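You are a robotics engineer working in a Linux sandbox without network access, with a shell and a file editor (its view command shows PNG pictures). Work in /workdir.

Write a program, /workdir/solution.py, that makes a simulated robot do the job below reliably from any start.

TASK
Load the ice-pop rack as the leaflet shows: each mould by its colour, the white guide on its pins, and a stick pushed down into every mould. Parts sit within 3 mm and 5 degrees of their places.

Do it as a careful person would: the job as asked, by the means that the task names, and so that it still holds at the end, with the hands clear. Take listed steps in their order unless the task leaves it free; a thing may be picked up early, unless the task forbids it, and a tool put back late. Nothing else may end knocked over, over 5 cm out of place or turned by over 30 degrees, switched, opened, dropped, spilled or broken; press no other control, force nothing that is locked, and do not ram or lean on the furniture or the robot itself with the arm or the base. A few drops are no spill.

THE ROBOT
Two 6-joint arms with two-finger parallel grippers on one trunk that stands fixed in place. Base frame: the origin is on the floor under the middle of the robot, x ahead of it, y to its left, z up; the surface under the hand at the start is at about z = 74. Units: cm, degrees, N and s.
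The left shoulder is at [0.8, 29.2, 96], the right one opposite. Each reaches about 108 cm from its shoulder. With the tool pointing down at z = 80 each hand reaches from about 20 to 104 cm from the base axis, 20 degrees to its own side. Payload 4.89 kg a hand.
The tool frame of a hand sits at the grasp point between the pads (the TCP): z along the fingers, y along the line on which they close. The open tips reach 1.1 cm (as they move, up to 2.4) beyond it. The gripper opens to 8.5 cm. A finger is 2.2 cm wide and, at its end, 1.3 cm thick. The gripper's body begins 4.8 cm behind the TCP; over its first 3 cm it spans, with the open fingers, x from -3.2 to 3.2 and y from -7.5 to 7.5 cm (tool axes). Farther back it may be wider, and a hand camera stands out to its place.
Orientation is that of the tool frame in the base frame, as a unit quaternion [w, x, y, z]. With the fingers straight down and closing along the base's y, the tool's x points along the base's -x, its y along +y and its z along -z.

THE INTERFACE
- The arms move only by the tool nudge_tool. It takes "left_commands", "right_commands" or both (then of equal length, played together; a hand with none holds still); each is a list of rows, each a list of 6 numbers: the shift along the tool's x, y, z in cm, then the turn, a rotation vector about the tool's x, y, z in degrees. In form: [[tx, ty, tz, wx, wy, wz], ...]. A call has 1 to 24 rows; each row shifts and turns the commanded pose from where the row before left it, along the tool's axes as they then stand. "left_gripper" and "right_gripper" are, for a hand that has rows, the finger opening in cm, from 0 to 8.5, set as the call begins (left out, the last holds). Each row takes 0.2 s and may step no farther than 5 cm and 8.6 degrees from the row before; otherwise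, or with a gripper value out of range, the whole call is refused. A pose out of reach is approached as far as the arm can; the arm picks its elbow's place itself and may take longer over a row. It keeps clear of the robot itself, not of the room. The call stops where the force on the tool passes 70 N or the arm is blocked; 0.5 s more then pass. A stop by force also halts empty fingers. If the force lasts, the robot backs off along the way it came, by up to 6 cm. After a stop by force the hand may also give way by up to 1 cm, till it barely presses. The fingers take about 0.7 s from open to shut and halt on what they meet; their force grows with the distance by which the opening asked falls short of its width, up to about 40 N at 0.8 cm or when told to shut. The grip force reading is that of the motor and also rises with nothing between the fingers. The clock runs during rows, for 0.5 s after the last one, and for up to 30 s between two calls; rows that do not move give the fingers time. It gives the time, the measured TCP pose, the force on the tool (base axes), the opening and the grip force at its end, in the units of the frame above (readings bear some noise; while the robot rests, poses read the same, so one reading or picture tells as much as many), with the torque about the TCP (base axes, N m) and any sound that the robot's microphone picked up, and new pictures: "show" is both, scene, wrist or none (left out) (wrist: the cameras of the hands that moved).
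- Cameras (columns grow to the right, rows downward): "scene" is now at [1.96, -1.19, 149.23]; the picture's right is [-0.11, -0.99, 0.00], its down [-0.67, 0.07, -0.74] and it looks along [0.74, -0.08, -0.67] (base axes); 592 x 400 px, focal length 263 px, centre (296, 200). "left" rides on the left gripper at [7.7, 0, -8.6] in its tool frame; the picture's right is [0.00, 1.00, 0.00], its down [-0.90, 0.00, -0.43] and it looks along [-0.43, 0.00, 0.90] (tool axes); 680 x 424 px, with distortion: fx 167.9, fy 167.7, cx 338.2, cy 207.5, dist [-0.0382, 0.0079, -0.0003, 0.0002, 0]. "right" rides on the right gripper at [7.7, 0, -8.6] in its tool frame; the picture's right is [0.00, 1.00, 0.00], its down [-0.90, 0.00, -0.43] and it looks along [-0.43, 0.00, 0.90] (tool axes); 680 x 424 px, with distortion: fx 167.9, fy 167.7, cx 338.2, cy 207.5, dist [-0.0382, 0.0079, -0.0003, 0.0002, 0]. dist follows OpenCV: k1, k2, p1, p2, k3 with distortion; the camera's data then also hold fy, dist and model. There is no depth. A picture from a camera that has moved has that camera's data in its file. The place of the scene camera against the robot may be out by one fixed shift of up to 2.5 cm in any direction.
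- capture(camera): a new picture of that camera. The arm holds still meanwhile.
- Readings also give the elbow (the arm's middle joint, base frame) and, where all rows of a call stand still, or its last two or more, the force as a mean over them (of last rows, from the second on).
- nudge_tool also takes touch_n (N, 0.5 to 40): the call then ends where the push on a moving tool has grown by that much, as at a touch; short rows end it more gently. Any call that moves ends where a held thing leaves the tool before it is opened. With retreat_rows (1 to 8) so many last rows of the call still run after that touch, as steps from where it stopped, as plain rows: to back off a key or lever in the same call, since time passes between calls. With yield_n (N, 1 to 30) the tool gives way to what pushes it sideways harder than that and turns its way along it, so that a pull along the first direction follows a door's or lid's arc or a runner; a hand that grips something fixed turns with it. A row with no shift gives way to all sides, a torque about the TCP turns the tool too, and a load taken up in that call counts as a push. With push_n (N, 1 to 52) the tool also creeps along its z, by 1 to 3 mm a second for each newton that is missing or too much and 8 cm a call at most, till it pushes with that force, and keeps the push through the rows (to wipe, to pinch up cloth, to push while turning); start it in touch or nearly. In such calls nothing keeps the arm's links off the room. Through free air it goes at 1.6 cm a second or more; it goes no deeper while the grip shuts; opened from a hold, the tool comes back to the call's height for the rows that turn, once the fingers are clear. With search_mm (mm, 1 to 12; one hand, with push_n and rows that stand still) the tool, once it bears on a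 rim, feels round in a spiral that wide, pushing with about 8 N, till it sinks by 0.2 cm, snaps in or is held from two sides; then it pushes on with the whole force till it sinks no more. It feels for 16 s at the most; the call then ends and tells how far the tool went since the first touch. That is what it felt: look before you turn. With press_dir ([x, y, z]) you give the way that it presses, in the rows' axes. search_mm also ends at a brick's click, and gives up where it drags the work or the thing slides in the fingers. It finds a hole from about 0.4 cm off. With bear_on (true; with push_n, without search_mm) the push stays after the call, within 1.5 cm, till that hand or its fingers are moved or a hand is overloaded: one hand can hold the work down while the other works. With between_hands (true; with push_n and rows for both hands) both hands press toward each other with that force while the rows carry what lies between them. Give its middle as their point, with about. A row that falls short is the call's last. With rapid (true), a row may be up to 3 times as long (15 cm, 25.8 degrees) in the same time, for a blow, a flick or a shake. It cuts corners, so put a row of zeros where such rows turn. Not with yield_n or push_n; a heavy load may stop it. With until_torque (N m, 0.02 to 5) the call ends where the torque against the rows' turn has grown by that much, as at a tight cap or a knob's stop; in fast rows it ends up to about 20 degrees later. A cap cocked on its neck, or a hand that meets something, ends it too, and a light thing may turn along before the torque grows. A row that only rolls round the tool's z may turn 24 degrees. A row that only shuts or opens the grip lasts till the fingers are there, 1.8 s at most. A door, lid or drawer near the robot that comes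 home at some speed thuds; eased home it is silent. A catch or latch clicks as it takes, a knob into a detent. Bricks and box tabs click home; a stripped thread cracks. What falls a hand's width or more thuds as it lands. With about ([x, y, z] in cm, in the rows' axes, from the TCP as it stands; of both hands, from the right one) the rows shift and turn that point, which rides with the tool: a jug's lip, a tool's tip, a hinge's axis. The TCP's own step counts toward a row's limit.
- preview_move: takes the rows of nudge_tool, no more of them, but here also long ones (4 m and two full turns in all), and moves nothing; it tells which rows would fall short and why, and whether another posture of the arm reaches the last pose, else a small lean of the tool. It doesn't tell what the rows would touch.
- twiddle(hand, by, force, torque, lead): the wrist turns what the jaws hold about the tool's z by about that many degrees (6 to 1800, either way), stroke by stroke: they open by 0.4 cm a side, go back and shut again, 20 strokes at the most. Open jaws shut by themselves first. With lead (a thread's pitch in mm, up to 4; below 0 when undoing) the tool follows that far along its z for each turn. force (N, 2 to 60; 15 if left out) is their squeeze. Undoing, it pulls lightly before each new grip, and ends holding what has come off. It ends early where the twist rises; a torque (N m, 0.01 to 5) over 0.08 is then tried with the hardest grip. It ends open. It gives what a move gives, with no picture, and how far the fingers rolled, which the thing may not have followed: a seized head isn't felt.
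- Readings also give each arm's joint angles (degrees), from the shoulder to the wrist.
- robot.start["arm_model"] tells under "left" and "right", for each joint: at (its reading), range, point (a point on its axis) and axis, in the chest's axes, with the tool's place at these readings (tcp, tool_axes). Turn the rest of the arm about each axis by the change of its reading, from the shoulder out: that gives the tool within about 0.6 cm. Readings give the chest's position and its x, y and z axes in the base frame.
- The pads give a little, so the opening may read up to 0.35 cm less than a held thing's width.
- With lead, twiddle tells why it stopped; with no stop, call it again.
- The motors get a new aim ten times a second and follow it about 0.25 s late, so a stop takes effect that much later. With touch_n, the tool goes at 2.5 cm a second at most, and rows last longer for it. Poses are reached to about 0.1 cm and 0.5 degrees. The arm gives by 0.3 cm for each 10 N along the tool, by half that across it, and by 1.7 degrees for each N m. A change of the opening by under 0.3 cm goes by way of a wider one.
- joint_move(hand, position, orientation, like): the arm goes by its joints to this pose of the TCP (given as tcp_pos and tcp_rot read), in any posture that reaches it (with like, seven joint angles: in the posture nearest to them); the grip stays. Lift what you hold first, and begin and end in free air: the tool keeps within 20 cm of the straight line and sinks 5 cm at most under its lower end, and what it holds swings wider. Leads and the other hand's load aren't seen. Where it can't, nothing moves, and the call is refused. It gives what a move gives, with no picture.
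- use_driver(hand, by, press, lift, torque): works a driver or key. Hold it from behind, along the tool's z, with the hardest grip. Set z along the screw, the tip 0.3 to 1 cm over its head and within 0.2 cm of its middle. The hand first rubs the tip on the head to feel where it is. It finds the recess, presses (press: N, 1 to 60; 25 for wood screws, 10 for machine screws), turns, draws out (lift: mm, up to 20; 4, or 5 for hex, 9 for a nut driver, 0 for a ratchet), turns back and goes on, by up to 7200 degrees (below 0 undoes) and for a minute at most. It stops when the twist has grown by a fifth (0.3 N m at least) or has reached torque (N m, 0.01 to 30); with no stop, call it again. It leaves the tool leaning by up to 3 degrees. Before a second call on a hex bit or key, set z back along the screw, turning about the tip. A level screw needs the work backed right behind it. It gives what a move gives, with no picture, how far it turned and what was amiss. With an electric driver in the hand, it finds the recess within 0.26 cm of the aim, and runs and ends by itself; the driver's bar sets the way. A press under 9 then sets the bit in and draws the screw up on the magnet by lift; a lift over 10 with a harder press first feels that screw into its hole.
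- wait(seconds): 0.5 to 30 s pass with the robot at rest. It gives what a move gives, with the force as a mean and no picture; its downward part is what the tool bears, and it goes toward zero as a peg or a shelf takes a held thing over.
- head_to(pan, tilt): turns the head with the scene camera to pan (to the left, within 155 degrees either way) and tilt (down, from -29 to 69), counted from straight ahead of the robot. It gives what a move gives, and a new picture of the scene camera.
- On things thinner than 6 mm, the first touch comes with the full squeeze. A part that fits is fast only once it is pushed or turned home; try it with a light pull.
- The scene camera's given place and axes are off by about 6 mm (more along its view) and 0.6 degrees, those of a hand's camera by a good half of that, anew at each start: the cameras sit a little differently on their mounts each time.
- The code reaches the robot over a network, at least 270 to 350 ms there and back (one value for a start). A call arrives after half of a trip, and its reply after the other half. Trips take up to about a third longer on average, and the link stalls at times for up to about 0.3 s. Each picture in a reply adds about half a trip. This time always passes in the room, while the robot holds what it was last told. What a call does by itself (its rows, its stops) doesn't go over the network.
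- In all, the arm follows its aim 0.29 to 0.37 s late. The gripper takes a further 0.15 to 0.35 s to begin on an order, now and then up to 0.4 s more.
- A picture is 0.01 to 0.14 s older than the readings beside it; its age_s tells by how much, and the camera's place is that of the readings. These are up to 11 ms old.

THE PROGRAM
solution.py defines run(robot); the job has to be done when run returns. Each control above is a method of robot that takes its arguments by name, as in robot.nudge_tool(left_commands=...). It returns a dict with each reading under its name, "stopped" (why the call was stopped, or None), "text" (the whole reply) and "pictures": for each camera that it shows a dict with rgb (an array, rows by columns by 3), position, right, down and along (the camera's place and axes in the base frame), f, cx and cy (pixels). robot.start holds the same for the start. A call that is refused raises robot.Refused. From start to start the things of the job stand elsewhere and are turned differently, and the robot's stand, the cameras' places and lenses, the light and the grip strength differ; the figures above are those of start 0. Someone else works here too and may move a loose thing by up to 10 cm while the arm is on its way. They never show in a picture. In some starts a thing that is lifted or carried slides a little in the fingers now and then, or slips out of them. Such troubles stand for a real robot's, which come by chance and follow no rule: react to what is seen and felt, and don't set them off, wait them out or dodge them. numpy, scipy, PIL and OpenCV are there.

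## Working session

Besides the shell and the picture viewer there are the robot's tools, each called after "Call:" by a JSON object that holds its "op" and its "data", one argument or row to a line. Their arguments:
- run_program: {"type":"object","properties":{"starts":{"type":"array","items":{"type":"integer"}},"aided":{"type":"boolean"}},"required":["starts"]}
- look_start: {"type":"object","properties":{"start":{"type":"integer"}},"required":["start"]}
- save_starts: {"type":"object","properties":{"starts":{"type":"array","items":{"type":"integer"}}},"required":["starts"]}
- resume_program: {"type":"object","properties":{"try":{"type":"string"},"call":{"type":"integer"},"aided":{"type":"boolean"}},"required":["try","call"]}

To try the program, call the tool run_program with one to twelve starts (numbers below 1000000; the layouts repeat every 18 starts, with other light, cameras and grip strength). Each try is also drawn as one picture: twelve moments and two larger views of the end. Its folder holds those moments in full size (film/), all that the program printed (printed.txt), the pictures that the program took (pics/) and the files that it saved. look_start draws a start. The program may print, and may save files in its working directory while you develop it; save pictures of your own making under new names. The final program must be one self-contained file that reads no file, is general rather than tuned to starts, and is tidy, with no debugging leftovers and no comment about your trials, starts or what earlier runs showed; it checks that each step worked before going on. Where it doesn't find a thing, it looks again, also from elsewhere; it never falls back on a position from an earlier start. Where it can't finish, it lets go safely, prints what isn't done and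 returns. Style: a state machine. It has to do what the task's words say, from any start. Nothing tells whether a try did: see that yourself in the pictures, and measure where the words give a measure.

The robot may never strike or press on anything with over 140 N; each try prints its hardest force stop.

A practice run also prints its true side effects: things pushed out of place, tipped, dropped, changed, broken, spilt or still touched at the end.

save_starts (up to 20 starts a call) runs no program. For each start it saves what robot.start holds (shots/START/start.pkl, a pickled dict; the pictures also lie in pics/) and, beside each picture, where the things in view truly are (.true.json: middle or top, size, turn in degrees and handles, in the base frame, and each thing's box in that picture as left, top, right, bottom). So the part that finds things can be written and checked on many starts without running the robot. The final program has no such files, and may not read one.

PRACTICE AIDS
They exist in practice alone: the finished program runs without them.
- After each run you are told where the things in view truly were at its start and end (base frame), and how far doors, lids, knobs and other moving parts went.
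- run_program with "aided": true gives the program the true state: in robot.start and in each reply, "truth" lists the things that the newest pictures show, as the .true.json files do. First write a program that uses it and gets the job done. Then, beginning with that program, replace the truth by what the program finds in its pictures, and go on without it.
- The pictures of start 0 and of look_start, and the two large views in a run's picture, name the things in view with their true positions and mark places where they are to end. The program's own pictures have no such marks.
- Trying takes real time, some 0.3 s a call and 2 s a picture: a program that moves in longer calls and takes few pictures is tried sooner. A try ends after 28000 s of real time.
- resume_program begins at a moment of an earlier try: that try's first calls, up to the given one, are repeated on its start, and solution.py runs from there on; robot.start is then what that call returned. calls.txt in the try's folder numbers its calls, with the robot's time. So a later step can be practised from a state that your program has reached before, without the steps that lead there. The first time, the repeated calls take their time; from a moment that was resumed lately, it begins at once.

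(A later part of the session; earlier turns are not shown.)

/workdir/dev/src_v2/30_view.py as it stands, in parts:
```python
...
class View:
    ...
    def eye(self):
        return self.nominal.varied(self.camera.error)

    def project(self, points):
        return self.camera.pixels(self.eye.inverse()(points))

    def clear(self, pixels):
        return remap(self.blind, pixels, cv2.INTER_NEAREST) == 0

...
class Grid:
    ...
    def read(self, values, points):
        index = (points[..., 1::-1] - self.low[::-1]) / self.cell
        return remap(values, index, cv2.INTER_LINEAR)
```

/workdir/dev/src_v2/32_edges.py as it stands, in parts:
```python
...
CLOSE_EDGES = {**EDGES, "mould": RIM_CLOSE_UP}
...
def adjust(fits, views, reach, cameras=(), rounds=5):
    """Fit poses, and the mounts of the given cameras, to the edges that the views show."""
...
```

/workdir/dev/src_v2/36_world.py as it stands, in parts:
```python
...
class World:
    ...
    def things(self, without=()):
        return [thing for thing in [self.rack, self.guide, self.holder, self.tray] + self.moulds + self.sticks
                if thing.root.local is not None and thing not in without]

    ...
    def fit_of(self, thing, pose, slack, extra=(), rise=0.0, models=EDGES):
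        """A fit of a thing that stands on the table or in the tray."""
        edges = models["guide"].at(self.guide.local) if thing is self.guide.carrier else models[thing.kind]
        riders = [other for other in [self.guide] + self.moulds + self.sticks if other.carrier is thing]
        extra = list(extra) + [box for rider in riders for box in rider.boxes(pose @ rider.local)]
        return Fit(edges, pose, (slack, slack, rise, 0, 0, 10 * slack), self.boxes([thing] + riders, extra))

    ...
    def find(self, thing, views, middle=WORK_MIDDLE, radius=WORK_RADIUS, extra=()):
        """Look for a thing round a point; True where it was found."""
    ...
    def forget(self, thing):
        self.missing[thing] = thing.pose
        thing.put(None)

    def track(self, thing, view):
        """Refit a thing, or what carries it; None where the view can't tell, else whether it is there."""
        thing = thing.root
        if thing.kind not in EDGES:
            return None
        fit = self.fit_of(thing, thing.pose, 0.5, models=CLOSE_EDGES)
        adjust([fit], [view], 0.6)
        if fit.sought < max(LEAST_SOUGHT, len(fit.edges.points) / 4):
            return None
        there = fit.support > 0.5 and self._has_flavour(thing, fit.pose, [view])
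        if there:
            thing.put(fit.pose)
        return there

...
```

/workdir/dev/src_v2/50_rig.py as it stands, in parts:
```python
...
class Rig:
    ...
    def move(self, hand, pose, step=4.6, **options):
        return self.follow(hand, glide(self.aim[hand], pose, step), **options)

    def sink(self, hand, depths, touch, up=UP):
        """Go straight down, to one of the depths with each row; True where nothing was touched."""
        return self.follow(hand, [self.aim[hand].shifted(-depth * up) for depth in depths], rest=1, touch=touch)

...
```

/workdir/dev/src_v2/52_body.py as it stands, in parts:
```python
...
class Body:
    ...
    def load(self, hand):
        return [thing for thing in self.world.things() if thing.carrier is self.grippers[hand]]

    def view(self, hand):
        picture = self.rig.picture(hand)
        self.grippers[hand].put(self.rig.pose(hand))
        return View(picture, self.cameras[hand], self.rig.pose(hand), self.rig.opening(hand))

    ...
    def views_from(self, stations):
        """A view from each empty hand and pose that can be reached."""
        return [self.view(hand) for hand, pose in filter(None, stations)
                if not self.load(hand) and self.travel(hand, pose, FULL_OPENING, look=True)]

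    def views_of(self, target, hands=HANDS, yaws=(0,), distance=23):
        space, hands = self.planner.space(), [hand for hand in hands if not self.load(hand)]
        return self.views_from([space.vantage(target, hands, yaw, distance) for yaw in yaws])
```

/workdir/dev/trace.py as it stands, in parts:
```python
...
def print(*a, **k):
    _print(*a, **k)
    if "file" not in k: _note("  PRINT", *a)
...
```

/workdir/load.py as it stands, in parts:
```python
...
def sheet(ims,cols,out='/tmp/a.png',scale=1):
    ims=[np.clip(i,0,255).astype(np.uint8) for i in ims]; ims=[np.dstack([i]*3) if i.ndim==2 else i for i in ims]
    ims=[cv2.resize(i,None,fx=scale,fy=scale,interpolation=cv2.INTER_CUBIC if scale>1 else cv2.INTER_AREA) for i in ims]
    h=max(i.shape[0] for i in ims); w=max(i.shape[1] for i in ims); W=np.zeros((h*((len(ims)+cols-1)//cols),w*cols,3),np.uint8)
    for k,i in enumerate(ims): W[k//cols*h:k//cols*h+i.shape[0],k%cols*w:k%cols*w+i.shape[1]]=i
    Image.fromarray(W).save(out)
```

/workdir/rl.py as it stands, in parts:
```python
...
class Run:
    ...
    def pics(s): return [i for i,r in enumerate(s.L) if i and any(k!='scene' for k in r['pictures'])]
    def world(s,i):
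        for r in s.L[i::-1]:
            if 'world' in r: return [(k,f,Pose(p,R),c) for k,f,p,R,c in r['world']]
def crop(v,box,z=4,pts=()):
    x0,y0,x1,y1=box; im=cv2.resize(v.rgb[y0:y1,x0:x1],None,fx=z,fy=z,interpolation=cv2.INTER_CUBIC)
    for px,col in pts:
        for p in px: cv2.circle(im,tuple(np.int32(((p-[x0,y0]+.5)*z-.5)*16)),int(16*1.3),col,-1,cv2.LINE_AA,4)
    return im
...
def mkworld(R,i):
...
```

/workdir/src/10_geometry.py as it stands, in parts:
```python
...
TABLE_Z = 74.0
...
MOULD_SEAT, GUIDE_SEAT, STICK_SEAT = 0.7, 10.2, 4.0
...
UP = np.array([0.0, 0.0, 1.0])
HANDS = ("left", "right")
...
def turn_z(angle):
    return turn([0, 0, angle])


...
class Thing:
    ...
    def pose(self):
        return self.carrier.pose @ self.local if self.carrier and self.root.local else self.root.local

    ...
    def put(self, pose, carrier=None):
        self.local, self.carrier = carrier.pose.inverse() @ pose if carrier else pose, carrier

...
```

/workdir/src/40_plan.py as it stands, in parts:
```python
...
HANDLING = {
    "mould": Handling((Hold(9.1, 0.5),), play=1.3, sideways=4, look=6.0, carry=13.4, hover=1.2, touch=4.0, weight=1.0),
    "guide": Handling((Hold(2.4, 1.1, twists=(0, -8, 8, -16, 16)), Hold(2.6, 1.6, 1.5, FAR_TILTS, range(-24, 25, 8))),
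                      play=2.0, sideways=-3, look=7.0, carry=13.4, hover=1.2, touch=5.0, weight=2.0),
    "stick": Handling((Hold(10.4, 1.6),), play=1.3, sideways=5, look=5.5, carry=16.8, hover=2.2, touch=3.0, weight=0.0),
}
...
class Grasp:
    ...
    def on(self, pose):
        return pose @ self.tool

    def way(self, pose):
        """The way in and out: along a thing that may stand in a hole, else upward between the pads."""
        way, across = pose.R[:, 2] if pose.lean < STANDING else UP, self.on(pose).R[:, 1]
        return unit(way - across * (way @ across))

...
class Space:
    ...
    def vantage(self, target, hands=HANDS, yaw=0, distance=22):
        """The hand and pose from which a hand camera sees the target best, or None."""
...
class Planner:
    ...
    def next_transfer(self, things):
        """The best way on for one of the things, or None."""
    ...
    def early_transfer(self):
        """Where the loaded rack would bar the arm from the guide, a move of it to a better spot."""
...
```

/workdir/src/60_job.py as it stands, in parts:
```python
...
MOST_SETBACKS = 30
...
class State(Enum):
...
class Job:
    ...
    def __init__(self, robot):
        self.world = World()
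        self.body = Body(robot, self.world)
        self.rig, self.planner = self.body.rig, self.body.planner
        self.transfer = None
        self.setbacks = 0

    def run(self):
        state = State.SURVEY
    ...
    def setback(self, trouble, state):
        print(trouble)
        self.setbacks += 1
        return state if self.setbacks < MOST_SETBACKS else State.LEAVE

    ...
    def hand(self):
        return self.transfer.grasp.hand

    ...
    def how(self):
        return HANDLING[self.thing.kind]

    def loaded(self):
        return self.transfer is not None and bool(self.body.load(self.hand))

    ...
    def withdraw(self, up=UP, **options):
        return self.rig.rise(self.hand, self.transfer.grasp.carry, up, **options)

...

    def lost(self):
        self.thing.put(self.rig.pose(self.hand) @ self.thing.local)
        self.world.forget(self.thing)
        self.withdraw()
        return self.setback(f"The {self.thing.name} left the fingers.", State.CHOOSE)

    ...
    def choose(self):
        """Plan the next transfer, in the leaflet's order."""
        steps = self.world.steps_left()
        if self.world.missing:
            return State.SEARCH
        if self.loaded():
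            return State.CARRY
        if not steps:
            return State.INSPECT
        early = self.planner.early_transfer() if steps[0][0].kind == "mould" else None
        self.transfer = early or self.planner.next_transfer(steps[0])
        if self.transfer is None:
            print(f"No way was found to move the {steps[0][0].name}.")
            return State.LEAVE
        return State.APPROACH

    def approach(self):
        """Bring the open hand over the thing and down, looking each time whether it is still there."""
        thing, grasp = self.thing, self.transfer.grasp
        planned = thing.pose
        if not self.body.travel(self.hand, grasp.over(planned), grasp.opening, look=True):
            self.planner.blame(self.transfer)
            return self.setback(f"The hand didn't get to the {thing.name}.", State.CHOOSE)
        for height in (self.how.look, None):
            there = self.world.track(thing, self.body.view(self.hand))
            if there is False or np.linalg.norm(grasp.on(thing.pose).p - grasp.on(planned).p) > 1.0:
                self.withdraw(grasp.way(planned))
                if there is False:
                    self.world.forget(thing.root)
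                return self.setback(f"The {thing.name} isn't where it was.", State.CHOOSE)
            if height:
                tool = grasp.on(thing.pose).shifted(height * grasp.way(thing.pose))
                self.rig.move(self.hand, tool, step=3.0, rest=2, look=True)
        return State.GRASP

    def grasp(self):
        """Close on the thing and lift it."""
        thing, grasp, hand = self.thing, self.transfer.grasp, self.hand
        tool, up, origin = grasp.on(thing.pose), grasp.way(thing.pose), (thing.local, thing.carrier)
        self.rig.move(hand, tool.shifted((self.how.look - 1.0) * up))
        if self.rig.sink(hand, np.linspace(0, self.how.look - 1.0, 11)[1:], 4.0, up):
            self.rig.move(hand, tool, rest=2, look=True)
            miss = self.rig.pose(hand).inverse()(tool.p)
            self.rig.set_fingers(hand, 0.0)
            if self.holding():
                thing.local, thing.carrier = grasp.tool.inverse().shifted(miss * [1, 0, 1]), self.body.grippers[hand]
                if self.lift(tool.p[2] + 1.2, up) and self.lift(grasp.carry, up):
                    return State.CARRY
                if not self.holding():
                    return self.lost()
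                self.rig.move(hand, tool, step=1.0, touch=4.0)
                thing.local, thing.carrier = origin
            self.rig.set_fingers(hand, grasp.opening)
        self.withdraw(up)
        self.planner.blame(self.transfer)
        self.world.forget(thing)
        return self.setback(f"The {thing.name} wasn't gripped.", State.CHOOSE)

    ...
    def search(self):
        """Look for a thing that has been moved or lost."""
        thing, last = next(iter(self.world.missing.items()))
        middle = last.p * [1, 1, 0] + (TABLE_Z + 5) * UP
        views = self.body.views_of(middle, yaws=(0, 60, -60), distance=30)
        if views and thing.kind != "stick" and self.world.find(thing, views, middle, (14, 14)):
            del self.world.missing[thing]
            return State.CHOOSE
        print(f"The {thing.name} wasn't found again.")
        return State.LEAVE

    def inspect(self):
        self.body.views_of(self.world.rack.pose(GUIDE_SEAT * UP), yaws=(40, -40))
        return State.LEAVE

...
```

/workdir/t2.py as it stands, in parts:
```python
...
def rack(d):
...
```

```bash
cd /workdir && cat > drops.py <<'E'
exec(open('rl.py').read())
RUNS=[f'017_start{s}' for s in (36,37,44,45,51,39,42,48,49,52,41,47)]
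def drops(R):
    out=[]
    P=R.pics()
    for i,r in enumerate(R.L):
        if 'dropped' in r:
            js=[j for j in P if j<=i][-3:]
            out.append((i,r['dropped'],js))
    return out
E
python3 - <<'E'
exec(open('/workdir/drops.py').read())
R=Run('017_start36')
print(R.L[60]['truth'][:3])
for run in RUNS[:5]:
    R=Run(run); old=[]
    for i,(k,f,p),js in drops(R):
        T=[t for t in R.L[i]['truth'] if k in t['name'] and (t['tilt']>3 or k=='guide') and all(np.linalg.norm(np.array(t['centre'])-o)>.5 for o in old)]
        old+=[np.array(t['centre']) for t in T]
        print(run[-2:],i,k,f,p,[(t['name'][:8],t['centre'],t['tilt'],t['yaw']) for t in T])
E
```

```text
[{'name': 'ice-pop rack', 'centre': [76.9, -21.3, 79.9], 'size': [27.0, 16.0, 11.8], 'yaw': -88.0, 'tilt': 0, 'foot_top_z': [74.0, 85.8]}, {'name': 'mamey mould', 'centre': [79.9, -12.9, 79.7], 'size': [2.4, 5.2, 9.5], 'yaw': 93.0, 'tilt': 19, 'foot_top_z': [74.5, 85.0]}, {'name': 'mamey mould', 'centre': [74.4, 11.2, 78.3], 'size': [2.4, 5.2, 9.5], 'yaw': -103.0, 'tilt': 89, 'foot_top_z': [77.0, 79.6]}]
36 29 mould mamey [73.42  8.47 87.33] [('mamey mo', [74.9, 11.1, 78.3], 89, -93.0)]
36 45 mould lime [73.65  9.36 87.42] [('mamey mo', [74.4, 11.2, 78.3], 89, -103.0), ('lime mou', [82.4, 6.1, 79.5], 88, -92.0), ('hibiscus', [81.7, 8.8, 79.3], 7, -89.0)]
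36 60 mould mamey [ 80.03 -12.95  87.24] [('mamey mo', [79.9, -12.9, 79.7], 19, 93.0)]
36 76 mould lime [99.52 -2.22 87.31] [('lime mou', [99.0, -8.2, 75.7], 89, 118.0)]
36 93 mould pineapple [74.85 -2.75 87.46] []
36 107 mould hibiscus [73.66 -1.94 87.41] [('hibiscus', [72.4, 1.7, 78.3], 89, -57.0)]
36 117 mould hibiscus [81.67  8.33 74.44] []
36 131 mould pineapple [82.83 16.86 87.4 ] [('mamey mo', [73.9, 11.4, 78.3], 89, -103.0), ('pineappl', [82.7, 23.3, 75.1], 89, -91.0)]
36 146 guide  [ 92.32 -20.13  87.33] [('slotted ', [91.1, -20.9, 76.1], 3, -88.0)]
37 31 mould mamey [84.41  3.14 87.4 ] [('mamey mo', [84.0, 4.8, 80.7], 28, -90.0), ('hibiscus', [84.2, 8.5, 79.3], 8, -90.0)]
37 48 mould lime [84.4  -1.9  87.53] [('lime mou', [86.8, -11.6, 75.1], 89, -111.0)]
37 65 mould mamey [74.62 -5.04 87.28] [('mamey mo', [66.6, -3.5, 75.1], 89, 2.0)]
37 81 mould lime [76.99 -3.66 87.53] [('lime mou', [77.3, -4.4, 83.4], 40, -87.0), ('hibiscus', [76.2, -1.8, 79.3], 8, -90.0)]
37 95 mould pineapple [68.45  0.73 87.21] [('pineappl', [68.5, 4.2, 75.1], 89, -91.0)]
37 106 mould hibiscus [76.21 -2.27 74.44] []
37 115 mould hibiscus [84.16  8.11 74.44] []
37 130 mould pineapple [ 80.1  -29.51  86.88] []
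37 144 guide  [ 86.84 -23.86  87.29] [('slotted ', [92.4, -23.5, 77.0], 12, -91.0)]
44 30 mould mamey [72.23  2.1  87.48] [('mamey mo', [100.9, -5.8, 75.1], 89, 0.0)]
44 45 mould mamey [ 74.91 -12.51  87.44] [('mamey mo', [75.3, -17.3, 81.1], 89, -93.0)]
44 61 mould lime [72.07 -9.79 87.3 ] []
44 77 mould lime [ 75.03 -18.17  87.47] [('lime mou', [88.5, -9.4, 75.7], 89, 76.0), ('lime mou', [72.6, -10.0, 84.9], 12, 111.0)]
44 91 mould pineapple [71.18  2.83 87.37] []
44 108 mould hibiscus [77.03 -7.58 87.56] [('mamey mo', [75.5, -17.8, 81.1], 89, -94.0), ('hibiscus', [84.0, -17.9, 75.7], 89, -72.0)]
44 117 mould hibiscus [71.14 -2.33 74.44] []
44 131 mould pineapple [79.56 24.36 87.36] [('pineappl', [70.0, 30.3, 75.4], 89, -98.0)]
44 145 guide  [ 89.74 -22.01  74.  ] [('slotted ', [89.7, -22.0, 75.7], 0, -89.0)]
45 29 mould mamey [ 69.38 -10.56  87.37] [('mamey mo', [69.4, -0.4, 78.8], 153, 83.0), ('hibiscus', [66.1, 3.2, 79.3], 8, -90.0)]
45 43 mould lime [84.16  6.83 87.38] []
45 57 mould lime [61.34  8.86 87.28] [('lime mou', [9.7, 14.1, 6.6], 88, 55.0)]
45 74 mould mamey [77.11 -3.37 87.43] [('mamey mo', [68.7, -4.2, 76.4], 88, -93.0), ('mamey mo', [69.6, -1.1, 78.7], 180, 86.0)]
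45 90 mould pineapple [ 67.9  -16.15  87.52] [('pineappl', [66.8, -22.0, 81.1], 89, -107.0)]
45 104 mould hibiscus [74.11 13.05 87.42] [('hibiscus', [74.6, 7.2, 78.3], 89, -110.0)]
45 120 mould hibiscus [67.06 -7.38 87.37] [('hibiscus', [80.2, -16.6, 79.3], 180, -88.0)]
45 135 mould pineapple [ 68.04 -20.19  87.49] [('pineappl', [90.9, -24.5, 75.6], 84, 172.0)]
45 143 guide  [ 83.38 -14.99  74.  ] [('slotted ', [83.4, -15.0, 75.7], 0, -92.0)]
51 27 mould mamey [83.43 10.38 87.48] []
51 41 mould mamey [72.57  2.22 87.42] [('mamey mo', [77.7, 1.8, 76.4], 88, 82.0)]
51 54 mould lime [68.26 33.03 87.51] [('lime mou', [75.2, 27.2, 75.1], 89, -4.0)]
51 62 mould lime [82.94  5.21 74.47] []
51 77 mould pineapple [ 74.5  -16.71  87.09] [('pineappl', [74.9, -38.9, 75.1], 89, -94.0)]
51 91 mould hibiscus [75.05  6.2  87.42] [('hibiscus', [68.8, 7.8, 75.1], 89, -94.0)]
51 99 mould hibiscus [84.19 15.64 74.46] []
51 113 mould pineapple [76.46 34.69 87.22] [('pineappl', [66.6, 32.5, 75.1], 89, -70.0)]
51 128 guide  [ 91.12 -15.37  87.47] [('slotted ', [89.0, -15.1, 75.7], 0, 84.0)]
```

```bash
cd /workdir && python3 - <<'E'
exec(open('/workdir/drops.py').read())
ims=[]
for run,i,c in (('36',29,(74.9, 11.1, 78.3)),('37',48,(86.8, -11.6, 75.1)),('44',45,(75.3, -17.3, 81.1)),('45',29,(69.4, -0.4, 78.8)),('51',41,(77.7,1.8,76.4))):
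    R=Run('017_start'+run); js=[d[2] for d in drops(R) if d[0]==i][0]
    for j in js:
        v=R.view(j); p=v.project(np.array([c]))[0].round().astype(int); p=np.clip(p,[70,45],[680-70,424-45])
        ims.append(crop(v,(p[0]-70,p[1]-45,p[0]+70,p[1]+45),3))
sheet(ims,3)
E
```

```text
(no output)
```

View /tmp/a.png

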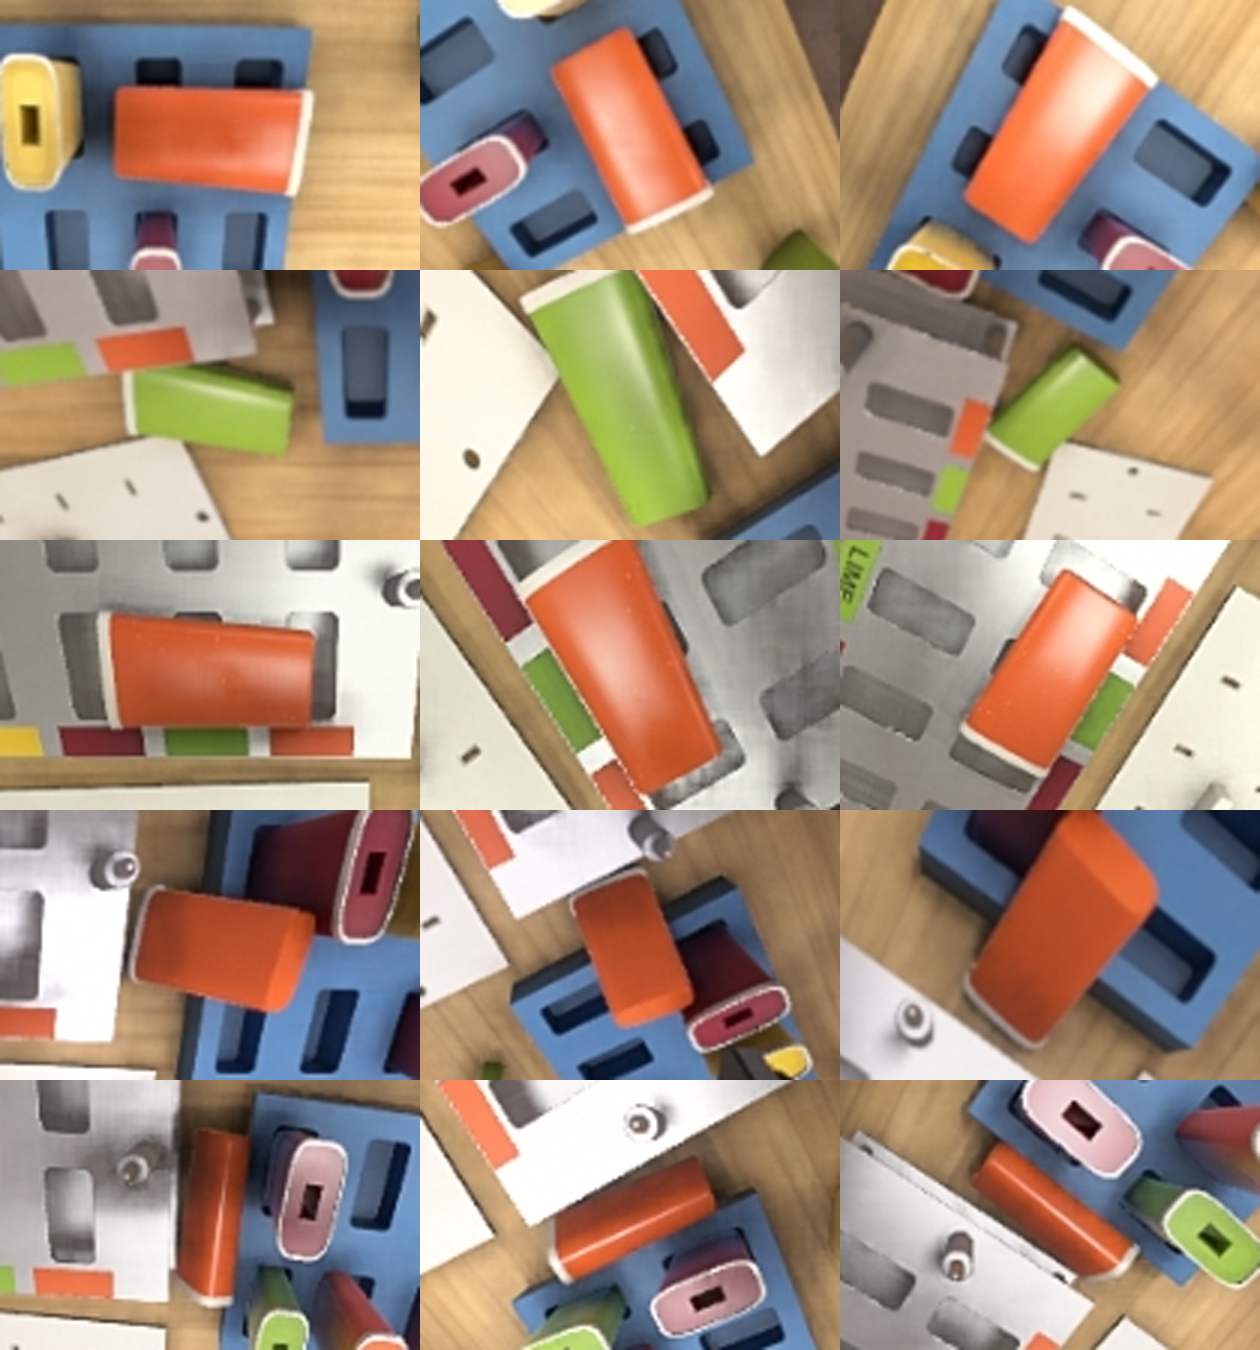

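```bash
cd /workdir && python3 - <<'E'
exec(open('/workdir/drops.py').read())
for run in RUNS[5:10]:
    R=Run(run); old=[]
    w=mkworld(R,drops(R)[0][0]); print(run,'rack',w.rack.pose.p,round(w.rack.pose.yaw),'holder',w.holder.pose.p,round(w.holder.pose.yaw))
    for i,(k,f,p),js in drops(R):
        T=[t for t in R.L[i]['truth'] if k in t['name'] and (t['tilt']>3 or abs(t['centre'][2]-80.4)>.3) and all(np.linalg.norm(np.array(t['centre'])-o)>.5 for o in old)]
        old+=[np.array(t['centre']) for t in T]
        print(run[-2:],i,k,f,p,[(t['centre'],t['tilt'],t['yaw']) for t in T])
E
```

```text
017_start39 rack [ 82.95 -12.92  74.  ] 82 holder [ 80.89 -40.29  74.  ] 79
39 216 stick  [ 79.81 -18.88  90.88] [([82.9, -12.9, 85.9], 0, -98.0), ([78.6, -25.3, 84.9], 90, 80.0)]
39 229 stick  [ 79.46 -34.56  90.73] [([80.8, -26.1, 74.8], 95, -98.0)]
39 243 stick  [ 78.27 -20.49  90.84] [([78.2, -12.7, 84.9], 90, 9.0)]
39 257 stick  [ 81.88 -32.84  90.89] [([83.1, -27.8, 74.6], 95, 118.0)]
39 272 stick  [ 81.63 -22.36  90.75] [([48.6, -18.0, 0.5], 90, 93.0)]
39 285 stick  [ 78.16 -41.48  90.67] [([76.4, -29.6, 77.4], 125, 82.0), ([82.2, -27.9, 74.9], 82, 125.0)]
39 299 stick  [ 80.69 -31.34  90.74] [([75.3, -29.7, 77.3], 124, 84.0)]
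39 313 stick  [ 82.34 -46.01  91.  ] []
017_start42 rack [ 71.07 -17.57  74.  ] 97 holder [ 80.43 -43.56  74.  ] 100
42 196 stick  [ 76.07 -32.66  90.86] [([71.1, -17.5, 85.9], 0, -83.0), ([67.8, -31.9, 74.5], 90, -84.0)]
42 209 stick  [ 77.67 -42.25  90.78] [([74.1, -37.8, 74.1], 90, -168.0)]
42 222 stick  [ 82.01 -37.76  90.63] [([78.6, -34.7, 77.4], 63, -80.0)]
42 235 stick  [ 76.99 -38.78  90.88] [([66.9, -37.1, 74.1], 90, -58.0)]
42 249 stick  [ 80.25 -38.92  90.78] [([70.9, -34.2, 74.3], 92, -60.0)]
42 263 stick  [ 77.74 -43.72  90.64] [([69.8, -34.7, 74.5], 92, 120.0)]
42 277 stick  [ 81.18 -42.46  90.61] []
42 290 stick  [ 78.93 -49.23  90.82] []
017_start48 rack [ 67.55 -26.2   74.  ] 91 holder [ 62.81 -53.86  74.  ] 80
48 210 stick  [ 65.07 -56.03  91.11] [([67.4, -26.1, 85.9], 0, -89.0), ([65.5, -53.1, 83.7], 17, -100.0)]
48 223 stick  [ 59.37 -58.42  90.57] []
48 236 stick  [ 60.21 -55.11  90.83] [([66.6, -48.8, 80.4], 4, -100.0), ([64.9, -44.7, 77.0], 120, 80.0)]
48 244 stick  [ 65.64 -52.41  74.7 ] []
48 257 stick  [ 60.77 -51.5   90.45] [([65.1, -42.4, 76.7], 109, -100.0)]
48 265 stick  [ 66.18 -48.83  74.7 ] []
48 278 stick  [ 61.36 -48.15  90.7 ] [([62.2, -42.2, 79.2], 27, -86.0)]
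48 292 stick  [ 64.16 -53.01  90.48] []
017_start49 rack [ 66.21 -21.07  74.  ] 84 holder [ 66.78 -50.02  74.  ] 107
49 202 stick  [ 68.62 -47.46  90.7 ] [([66.3, -21.1, 85.9], 0, -96.0), ([69.3, -39.5, 79.3], 80, -96.0)]
49 216 stick  [ 63.47 -29.67  90.71] [([65.4, -27.2, 84.9], 90, -28.0)]
49 229 stick  [ 67.71 -44.07  90.92] [([64.2, -38.7, 79.3], 80, 84.0)]
49 242 stick  [ 63.02 -45.4   90.64] [([73.6, -44.6, 74.1], 90, 173.0)]
49 255 stick  [ 69.65 -51.02  90.66] [([66.5, -39.2, 77.0], 112, 107.0)]
49 269 stick  [ 64.39 -49.78  90.98] [([0.3, -49.9, 0.1], 90, 6.0)]
49 282 stick  [ 70.85 -54.56  90.68] [([66.2, -37.5, 76.6], 109, 107.0)]
49 295 stick  [ 66.03 -55.84  90.9 ] []
017_start52 rack [ 76.47 -12.16  74.  ] 92 holder [ 82.33 -34.87  74.  ] 91
52 210 stick  [ 84.91 -32.92  90.83] [([76.4, -12.2, 85.9], 0, -88.0), ([80.1, -23.8, 76.6], 108, 91.0)]
52 224 stick  [ 76.42 -24.    90.81] [([72.2, -14.2, 84.9], 90, 154.0)]
52 238 stick  [ 75.67 -19.97  90.69] [([73.1, -14.4, 85.1], 91, 21.0)]
52 251 stick  [ 79.85 -29.55  90.76] [([78.8, -26.8, 82.9], 31, -89.0)]
52 265 stick  [ 77.6  -23.99  90.57] [([74.6, -14.9, 85.3], 90, -174.0)]
52 279 stick  [ 76.06 -24.01  90.79] [([74.7, -12.8, 85.2], 92, -162.0), ([75.5, -14.7, 84.9], 90, 31.0)]
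52 293 stick  [ 80.07 -25.71  90.68] []
52 307 stick  [ 80.01 -40.22  90.89] []
```

```bash
cd /workdir && python3 - <<'E'
exec(open('/workdir/drops.py').read())
ims=[]
for run,i,c in (('39',216,(78.6, -25.3, 84.9)),('42',209,(74.1, -37.8, 74.1)),('48',236,(64.9, -44.7, 77.0)),('49',202,(69.3, -39.5, 79.3)),('52',210,(80.1, -23.8, 76.6))):
    R=Run('017_start'+run); js=[d[2] for d in drops(R) if d[0]==i][0]
    for j in js:
        v=R.view(j); p=v.project(np.array([c]))[0].round().astype(int); p=np.clip(p,[70,45],[680-70,424-45])
        ims.append(crop(v,(p[0]-70,p[1]-45,p[0]+70,p[1]+45),3))
sheet(ims,3)
E
```

```text
(no output)
```

View /tmp/a.png

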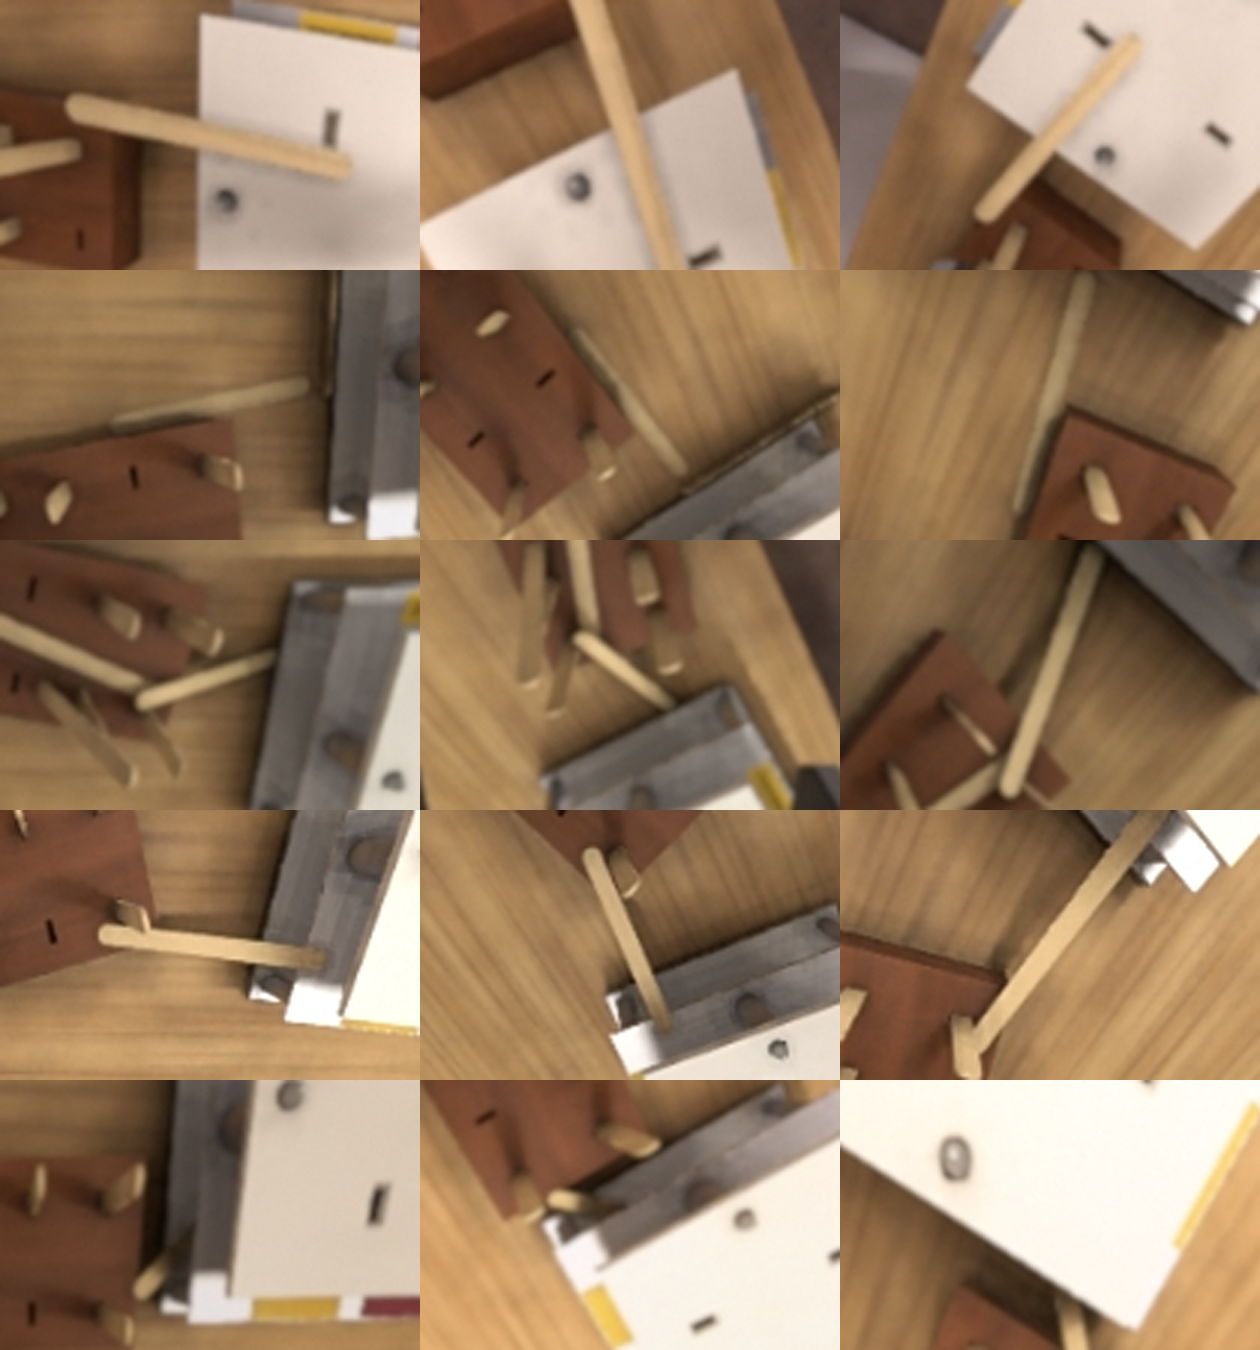

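```bash
cd /workdir
python3 - <<'E'
exec(open('/workdir/drops.py').read())
for run in RUNS[:2]+RUNS[5:7]:
    R=Run(run)
    for i,(k,f,p),js in drops(R)[:3]:
        print(run[-2:],i,[ (R.view(j).hand[0],(R.view(j).eye.p-[p[0],p[1],74]).round(0).tolist()) for j in js])
E
```

```text
36 29 [('l', [-2.0, -0.0, 31.0]), ('l', [-1.0, -2.0, 31.0]), ('l', [-1.0, 2.0, 31.0])]
36 45 [('l', [-2.0, -0.0, 31.0]), ('l', [-1.0, -2.0, 31.0]), ('l', [-1.0, 2.0, 31.0])]
36 60 [('r', [-2.0, 0.0, 31.0]), ('r', [-1.0, -2.0, 31.0]), ('r', [-1.0, 2.0, 31.0])]
37 31 [('l', [-10.0, 0.0, 31.0]), ('r', [-4.0, -8.0, 30.0]), ('l', [-5.0, 9.0, 31.0])]
37 48 [('l', [-10.0, 0.0, 31.0]), ('r', [-5.0, -8.0, 30.0]), ('l', [-5.0, 9.0, 31.0])]
37 65 [('r', [-2.0, -0.0, 31.0]), ('l', [-1.0, -2.0, 33.0]), ('r', [-1.0, 2.0, 32.0])]
39 216 [('r', [-2.0, -0.0, 32.0]), ('r', [-1.0, -2.0, 32.0]), ('r', [-1.0, 2.0, 32.0])]
39 229 [('r', [-2.0, -0.0, 32.0]), ('r', [-1.0, -2.0, 32.0]), ('r', [-5.0, 8.0, 31.0])]
39 243 [('r', [-2.0, 0.0, 32.0]), ('r', [-1.0, -2.0, 32.0]), ('r', [-1.0, 2.0, 32.0])]
42 196 [('r', [-2.0, -0.0, 32.0]), ('r', [-1.0, -2.0, 32.0]), ('r', [-1.0, 2.0, 32.0])]
42 209 [('r', [-2.0, -0.0, 32.0]), ('r', [-1.0, -2.0, 32.0]), ('r', [-5.0, 8.0, 31.0])]
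42 222 [('r', [-2.0, -0.0, 32.0]), ('r', [-1.0, -2.0, 32.0]), ('r', [-1.0, 2.0, 32.0])]
```

```bash
cd /workdir && cat > t31.py <<'E'
exec(open('/workdir/drops.py').read())
res=collections.defaultdict(list)
for run in ['013_start14','013_start19','013_start30','013_start17']+RUNS[5:]:
    R=Run(run)
    for i,r in enumerate(R.L):
        kw=r['call'][1]
        for h in HANDS:
            if kw.get(h+'_gripper')==0.0 and R.L[i-1]['pictures']:
                w=mkworld(R,i-1); v=R.view(i-1)
                t=min([t for t in w.things() if t.kind in HANDLING],key=lambda t:np.linalg.norm(t.pose(HANDLING[t.kind].holds[0].grip*UP)-v.tool.p))
                root=t.root
                fit=w.fit_of(root,root.pose,.5,models=CLOSE_EDGES); adjust([fit],[v],.6)
                d=np.linalg.norm(fit.pose(t.local.p if t.carrier else 0*UP)-t.pose.p)
                res[t.kind].append((run[-2:],i,fit.sought,round(fit.support,2),round(d,2)))
for k,L in res.items():
    print(k,len(L),'sought',np.percentile([x[2] for x in L],[0,10,50]),'support',np.percentile([x[3] for x in L],[0,5,50]),'d',np.percentile([x[4] for x in L],[50,95,100]))
    print([x for x in L if x[3]<.7 or x[4]>.3])
E
python3 t31.py
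```

```text
mould 90 sought [48.  59.9 63. ] support [0.56 0.59 0.7 ] d [0.07 0.12 0.14]
[('14', 154, np.int64(63), np.float64(0.62), np.float64(0.06)), ('19', 21, np.int64(63), np.float64(0.6), np.float64(0.03)), ('19', 65, np.int64(63), np.float64(0.63), np.float64(0.04)), ('19', 84, np.int64(63), np.float64(0.65), np.float64(0.03)), ('30', 21, np.int64(63), np.float64(0.68), np.float64(0.07)), ('30', 39, np.int64(63), np.float64(0.65), np.float64(0.03)), ('30', 77, np.int64(63), np.float64(0.68), np.float64(0.06)), ('30', 150, np.int64(63), np.float64(0.57), np.float64(0.11)), ('17', 56, np.int64(63), np.float64(0.67), np.float64(0.08)), ('17', 93, np.int64(63), np.float64(0.68), np.float64(0.03)), ('17', 148, np.int64(63), np.float64(0.63), np.float64(0.09)), ('39', 134, np.int64(63), np.float64(0.68), np.float64(0.05)), ('42', 20, np.int64(63), np.float64(0.68), np.float64(0.1)), ('42', 58, np.int64(63), np.float64(0.65), np.float64(0.14)), ('42', 95, np.int64(63), np.float64(0.67), np.float64(0.03)), ('42', 114, np.int64(63), np.float64(0.62), np.float64(0.05)), ('48', 38, np.int64(63), np.float64(0.63), np.float64(0.06)), ('48', 66, np.int64(53), np.float64(0.66), np.float64(0.12)), ('48', 85, np.int64(63), np.float64(0.57), np.float64(0.02)), ('49', 38, np.int64(63), np.float64(0.67), np.float64(0.05)), ('49', 136, np.int64(59), np.float64(0.64), np.float64(0.08)), ('49', 153, np.int64(63), np.float64(0.67), np.float64(0.1)), ('52', 38, np.int64(63), np.float64(0.56), np.float64(0.03)), ('52', 74, np.int64(63), np.float64(0.68), np.float64(0.09)), ('52', 167, np.int64(63), np.float64(0.59), np.float64(0.08)), ('41', 20, np.int64(63), np.float64(0.67), np.float64(0.12)), ('41', 33, np.int64(63), np.float64(0.65), np.float64(0.04)), ('41', 51, np.int64(63), np.float64(0.56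), np.float64(0.08)), ('41', 69, np.int64(63), np.float64(0.59), np.float64(0.06)), ('41', 87, np.int64(63), np.float64(0.65), np.float64(0.07)), ('41', 105, np.int64(63), np.float64(0.68), np.float64(0.05)), ('41', 124, np.int64(63), np.float64(0.6), np.float64(0.04)), ('41', 142, np.int64(63), np.float64(0.6), np.float64(0.06)), ('47', 39, np.int64(63), np.float64(0.63), np.float64(0.05)), ('47', 57, np.int64(63), np.float64(0.68), np.float64(0.05)), ('47', 75, np.int64(63), np.float64(0.67), np.float64(0.08)), ('47', 93, np.int64(63), np.float64(0.68), np.float64(0.08)), ('47', 147, np.int64(63), np.float64(0.68), np.float64(0.08))]
guide 13 sought [81.  83.8 98. ] support [0.05 0.06 0.88] d [0.04 0.34 0.46]
[('17', 168, np.int64(99), np.float64(0.07), np.float64(0.26)), ('39', 190, np.int64(115), np.float64(0.62), np.float64(0.07)), ('41', 165, np.int64(100), np.float64(0.06), np.float64(0.11)), ('47', 174, np.int64(97), np.float64(0.05), np.float64(0.46))]
stick 71 sought [40. 43. 56.] support [0.48 0.6  0.88] d [0.04 0.1  0.13]
[('17', 199, np.int64(65), np.float64(0.57), np.float64(0.09)), ('17', 234, np.int64(63), np.float64(0.67), np.float64(0.06)), ('17', 286, np.int64(43), np.float64(0.6), np.float64(0.02)), ('39', 208, np.int64(62), np.float64(0.61), np.float64(0.05)), ('48', 203, np.int64(62), np.float64(0.68), np.float64(0.01)), ('48', 284, np.int64(60), np.float64(0.57), np.float64(0.03)), ('49', 288, np.int64(63), np.float64(0.62), np.float64(0.03)), ('52', 230, np.int64(63), np.float64(0.48), np.float64(0.06)), ('52', 257, np.int64(62), np.float64(0.69), np.float64(0.01))]
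```

```bash
cd /workdir && python3 - <<'E'
import re
def sub(path,a,b):
    s=open(path).read(); assert s.count(a)==1,(path,a,s.count(a)); open(path,'w').write(s.replace(a,b))
sub('src/36_world.py','''        self.missing[thing] = thing.pose
        thing.put(None)

    def track(self, thing, view):''','''        self.missing[thing] = thing.pose or self.missing[thing]
        thing.put(None)

    def track(self, thing, view, least=0.5):''')
sub('src/36_world.py','there = fit.support > 0.5 and self._has_flavour','there = fit.support > least and self._has_flavour')
sub('src/52_body.py','''        return self.views_from([space.vantage(target, hands, yaw, distance) for yaw in yaws])
''','''        return self.views_from([space.vantage(target, hands, yaw, distance) for yaw in yaws])

    def views_round(self, target, radius, distance, bearing=0):
        """Views of a point from places round it, far enough apart to tell its height."""
        space, hands = self.planner.space(), [hand for hand in HANDS if not self.load(hand)]
        offsets = [turn_z(bearing + angle) @ (radius, 0, 0) for angle in (-45, -135, 135, 45)]
        stations = [space.vantage(target + offset * (0.7, 1, 0), hands, 0, distance) for offset in offsets]
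        return self.views_from(sorted(filter(None, stations), key=lambda station: station[0]))
''')
sub('src/60_job.py','''        self.transfer = None
        self.setbacks = 0
''','''        self.transfer = None
        self.setbacks = 0
        self.sought = set()
''')
sub('src/60_job.py','''        if self.world.missing:
            return State.SEARCH
        if self.loaded():
            return State.CARRY
        if not steps:
            return State.INSPECT
        early = self.planner.early_transfer() if steps[0][0].kind == "mould" else None
        self.transfer = early or self.planner.next_transfer(steps[0])
        if self.transfer is None:
            print(f"No way was found to move the {steps[0][0].name}.")
            return State.LEAVE
        return State.APPROACH
''','''        if self.world.missing.keys() - self.sought:
            return State.SEARCH
        if self.world.rack.pose is None:
            return State.LEAVE
        if self.loaded():
            return State.CARRY
        if not steps:
            return State.INSPECT
        early = self.planner.early_transfer() if steps[0][0].kind == "mould" else None
        self.transfer = early or self.planner.next_transfer([thing for thing in steps[0] if thing.pose])
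        if self.transfer:
            return State.APPROACH
        for thing in steps[0]:
            self.world.forget(thing.root)
        self.sought.clear()
        self.setbacks += MOST_SETBACKS // 2
        return self.setback(f"No way was found to move the {steps[0][0].name}.", State.CHOOSE)
''')
sub('src/60_job.py','''        if self.rig.sink(hand, np.linspace(0, self.how.look - 1.0, 11)[1:], 4.0, up):
            self.rig.move(hand, tool, rest=2, look=True)
            miss''','''        if self.rig.sink(hand, np.linspace(0, self.how.look - 1.0, 11)[1:], 4.0, up):
            self.rig.move(hand, tool, rest=2, look=True)
            if not self.in_place(tool, 0.5, least=0.3):
                return self.setback(f"The {thing.name} isn't where it was.", State.CHOOSE)
            miss''')
sub('src/60_job.py','''            there = self.world.track(thing, self.body.view(self.hand))
            if there is False or np.linalg.norm(grasp.on(thing.pose).p - grasp.on(planned).p) > 1.0:
                self.withdraw(grasp.way(planned))
                if there is False:
                    self.world.forget(thing.root)
                return self.setback''','''            if not self.in_place(grasp.on(planned), 1.0):
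                return self.setback''')
sub('src/60_job.py','''    def lost(self):''','''    def in_place(self, tool, slack, least=0.5):
        """Whether the newest picture shows the thing where that pose of the tool grips it; else draw back."""
        thing, grasp = self.thing, self.transfer.grasp
        there = self.world.track(thing, self.body.view(self.hand), least)
        if there is not False and math.dist(grasp.on(thing.pose).p, tool.p) < slack:
            return True
        self.withdraw(grasp.way(thing.pose))
        if there is False:
            self.world.forget(thing.root)
        return False

    def lost(self):''')
sub('src/60_job.py','''        thing, last = next(iter(self.world.missing.items()))
        middle = last.p * [1, 1, 0] + (TABLE_Z + 5) * UP
        views = self.body.views_of(middle, yaws=(0, 60, -60), distance=30)
        if views and thing.kind != "stick" and self.world.find(thing, views, middle, (14, 14)):
            del self.world.missing[thing]
            return State.CHOOSE
        print(f"The {thing.name} wasn't found again.")
        return State.LEAVE
''','''        thing = next(thing for thing in self.world.missing if thing not in self.sought)
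        middle = self.world.missing[thing].p * [1, 1, 0] + (TABLE_Z + 4) * UP
        views = self.body.views_round(middle, 13, 27, 30 * self.setbacks)
        if views and thing.kind != "stick" and self.world.find(thing, views, middle, (14, 14)):
            del self.world.missing[thing]
            return State.CHOOSE
        self.sought.add(thing)
        return self.setback(f"The {thing.name} wasn't found again.", State.CHOOSE)
''')
sub('src/60_job.py','''        self.body.views_of(self.world.rack.pose(GUIDE_SEAT * UP), yaws=(40, -40))
''','''        self.body.views_round(self.world.rack.pose(GUIDE_SEAT * UP), 14, 22)
''')
E
grep -n "lambda\|truth" dev/trace.py | head -5; ./build.sh dev/trace.py; python3 tplan2.py 3 14 2>&1 | tail -4
```

```text
25:def _truth(thing):
26:    T = [t for t in _P.last.get("truth") or [] if t["name"].endswith({"holder": "xx", "tray": "xx"}.get(thing.kind, thing.kind))]
29:    t = min(T, key=lambda t: np.linalg.norm(np.array(t["centre"]) - c))
38:        _note("  " + name, thing.name, r, *(f"{x.support:.2f}/{x.sought} d{x.change}" for x in _last[:1] + sorted(_last[1:], key=lambda x: -x.support)[:1]), _truth(thing), *([f"local {thing.local.p}"] if name in ("track_held", "track_tip") else []))
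1773 solution.py
3 g:lL-45/156=26.2>>[102.  14.][35,5] g:lL30/-8=3.2[35,9] s:rL25/82=8.8[26,26] s:rL25/82=7.8[26,26] 13.4
14 p:lF-0/-0=4.0>>[78.  0.][12,8] g:rL-30/168=10.8[32,6] s:rL20/86=7.5[20,20] s:rL20/86=8.1[20,20] s:rL25/86=7.8[20,20] 11.2
```

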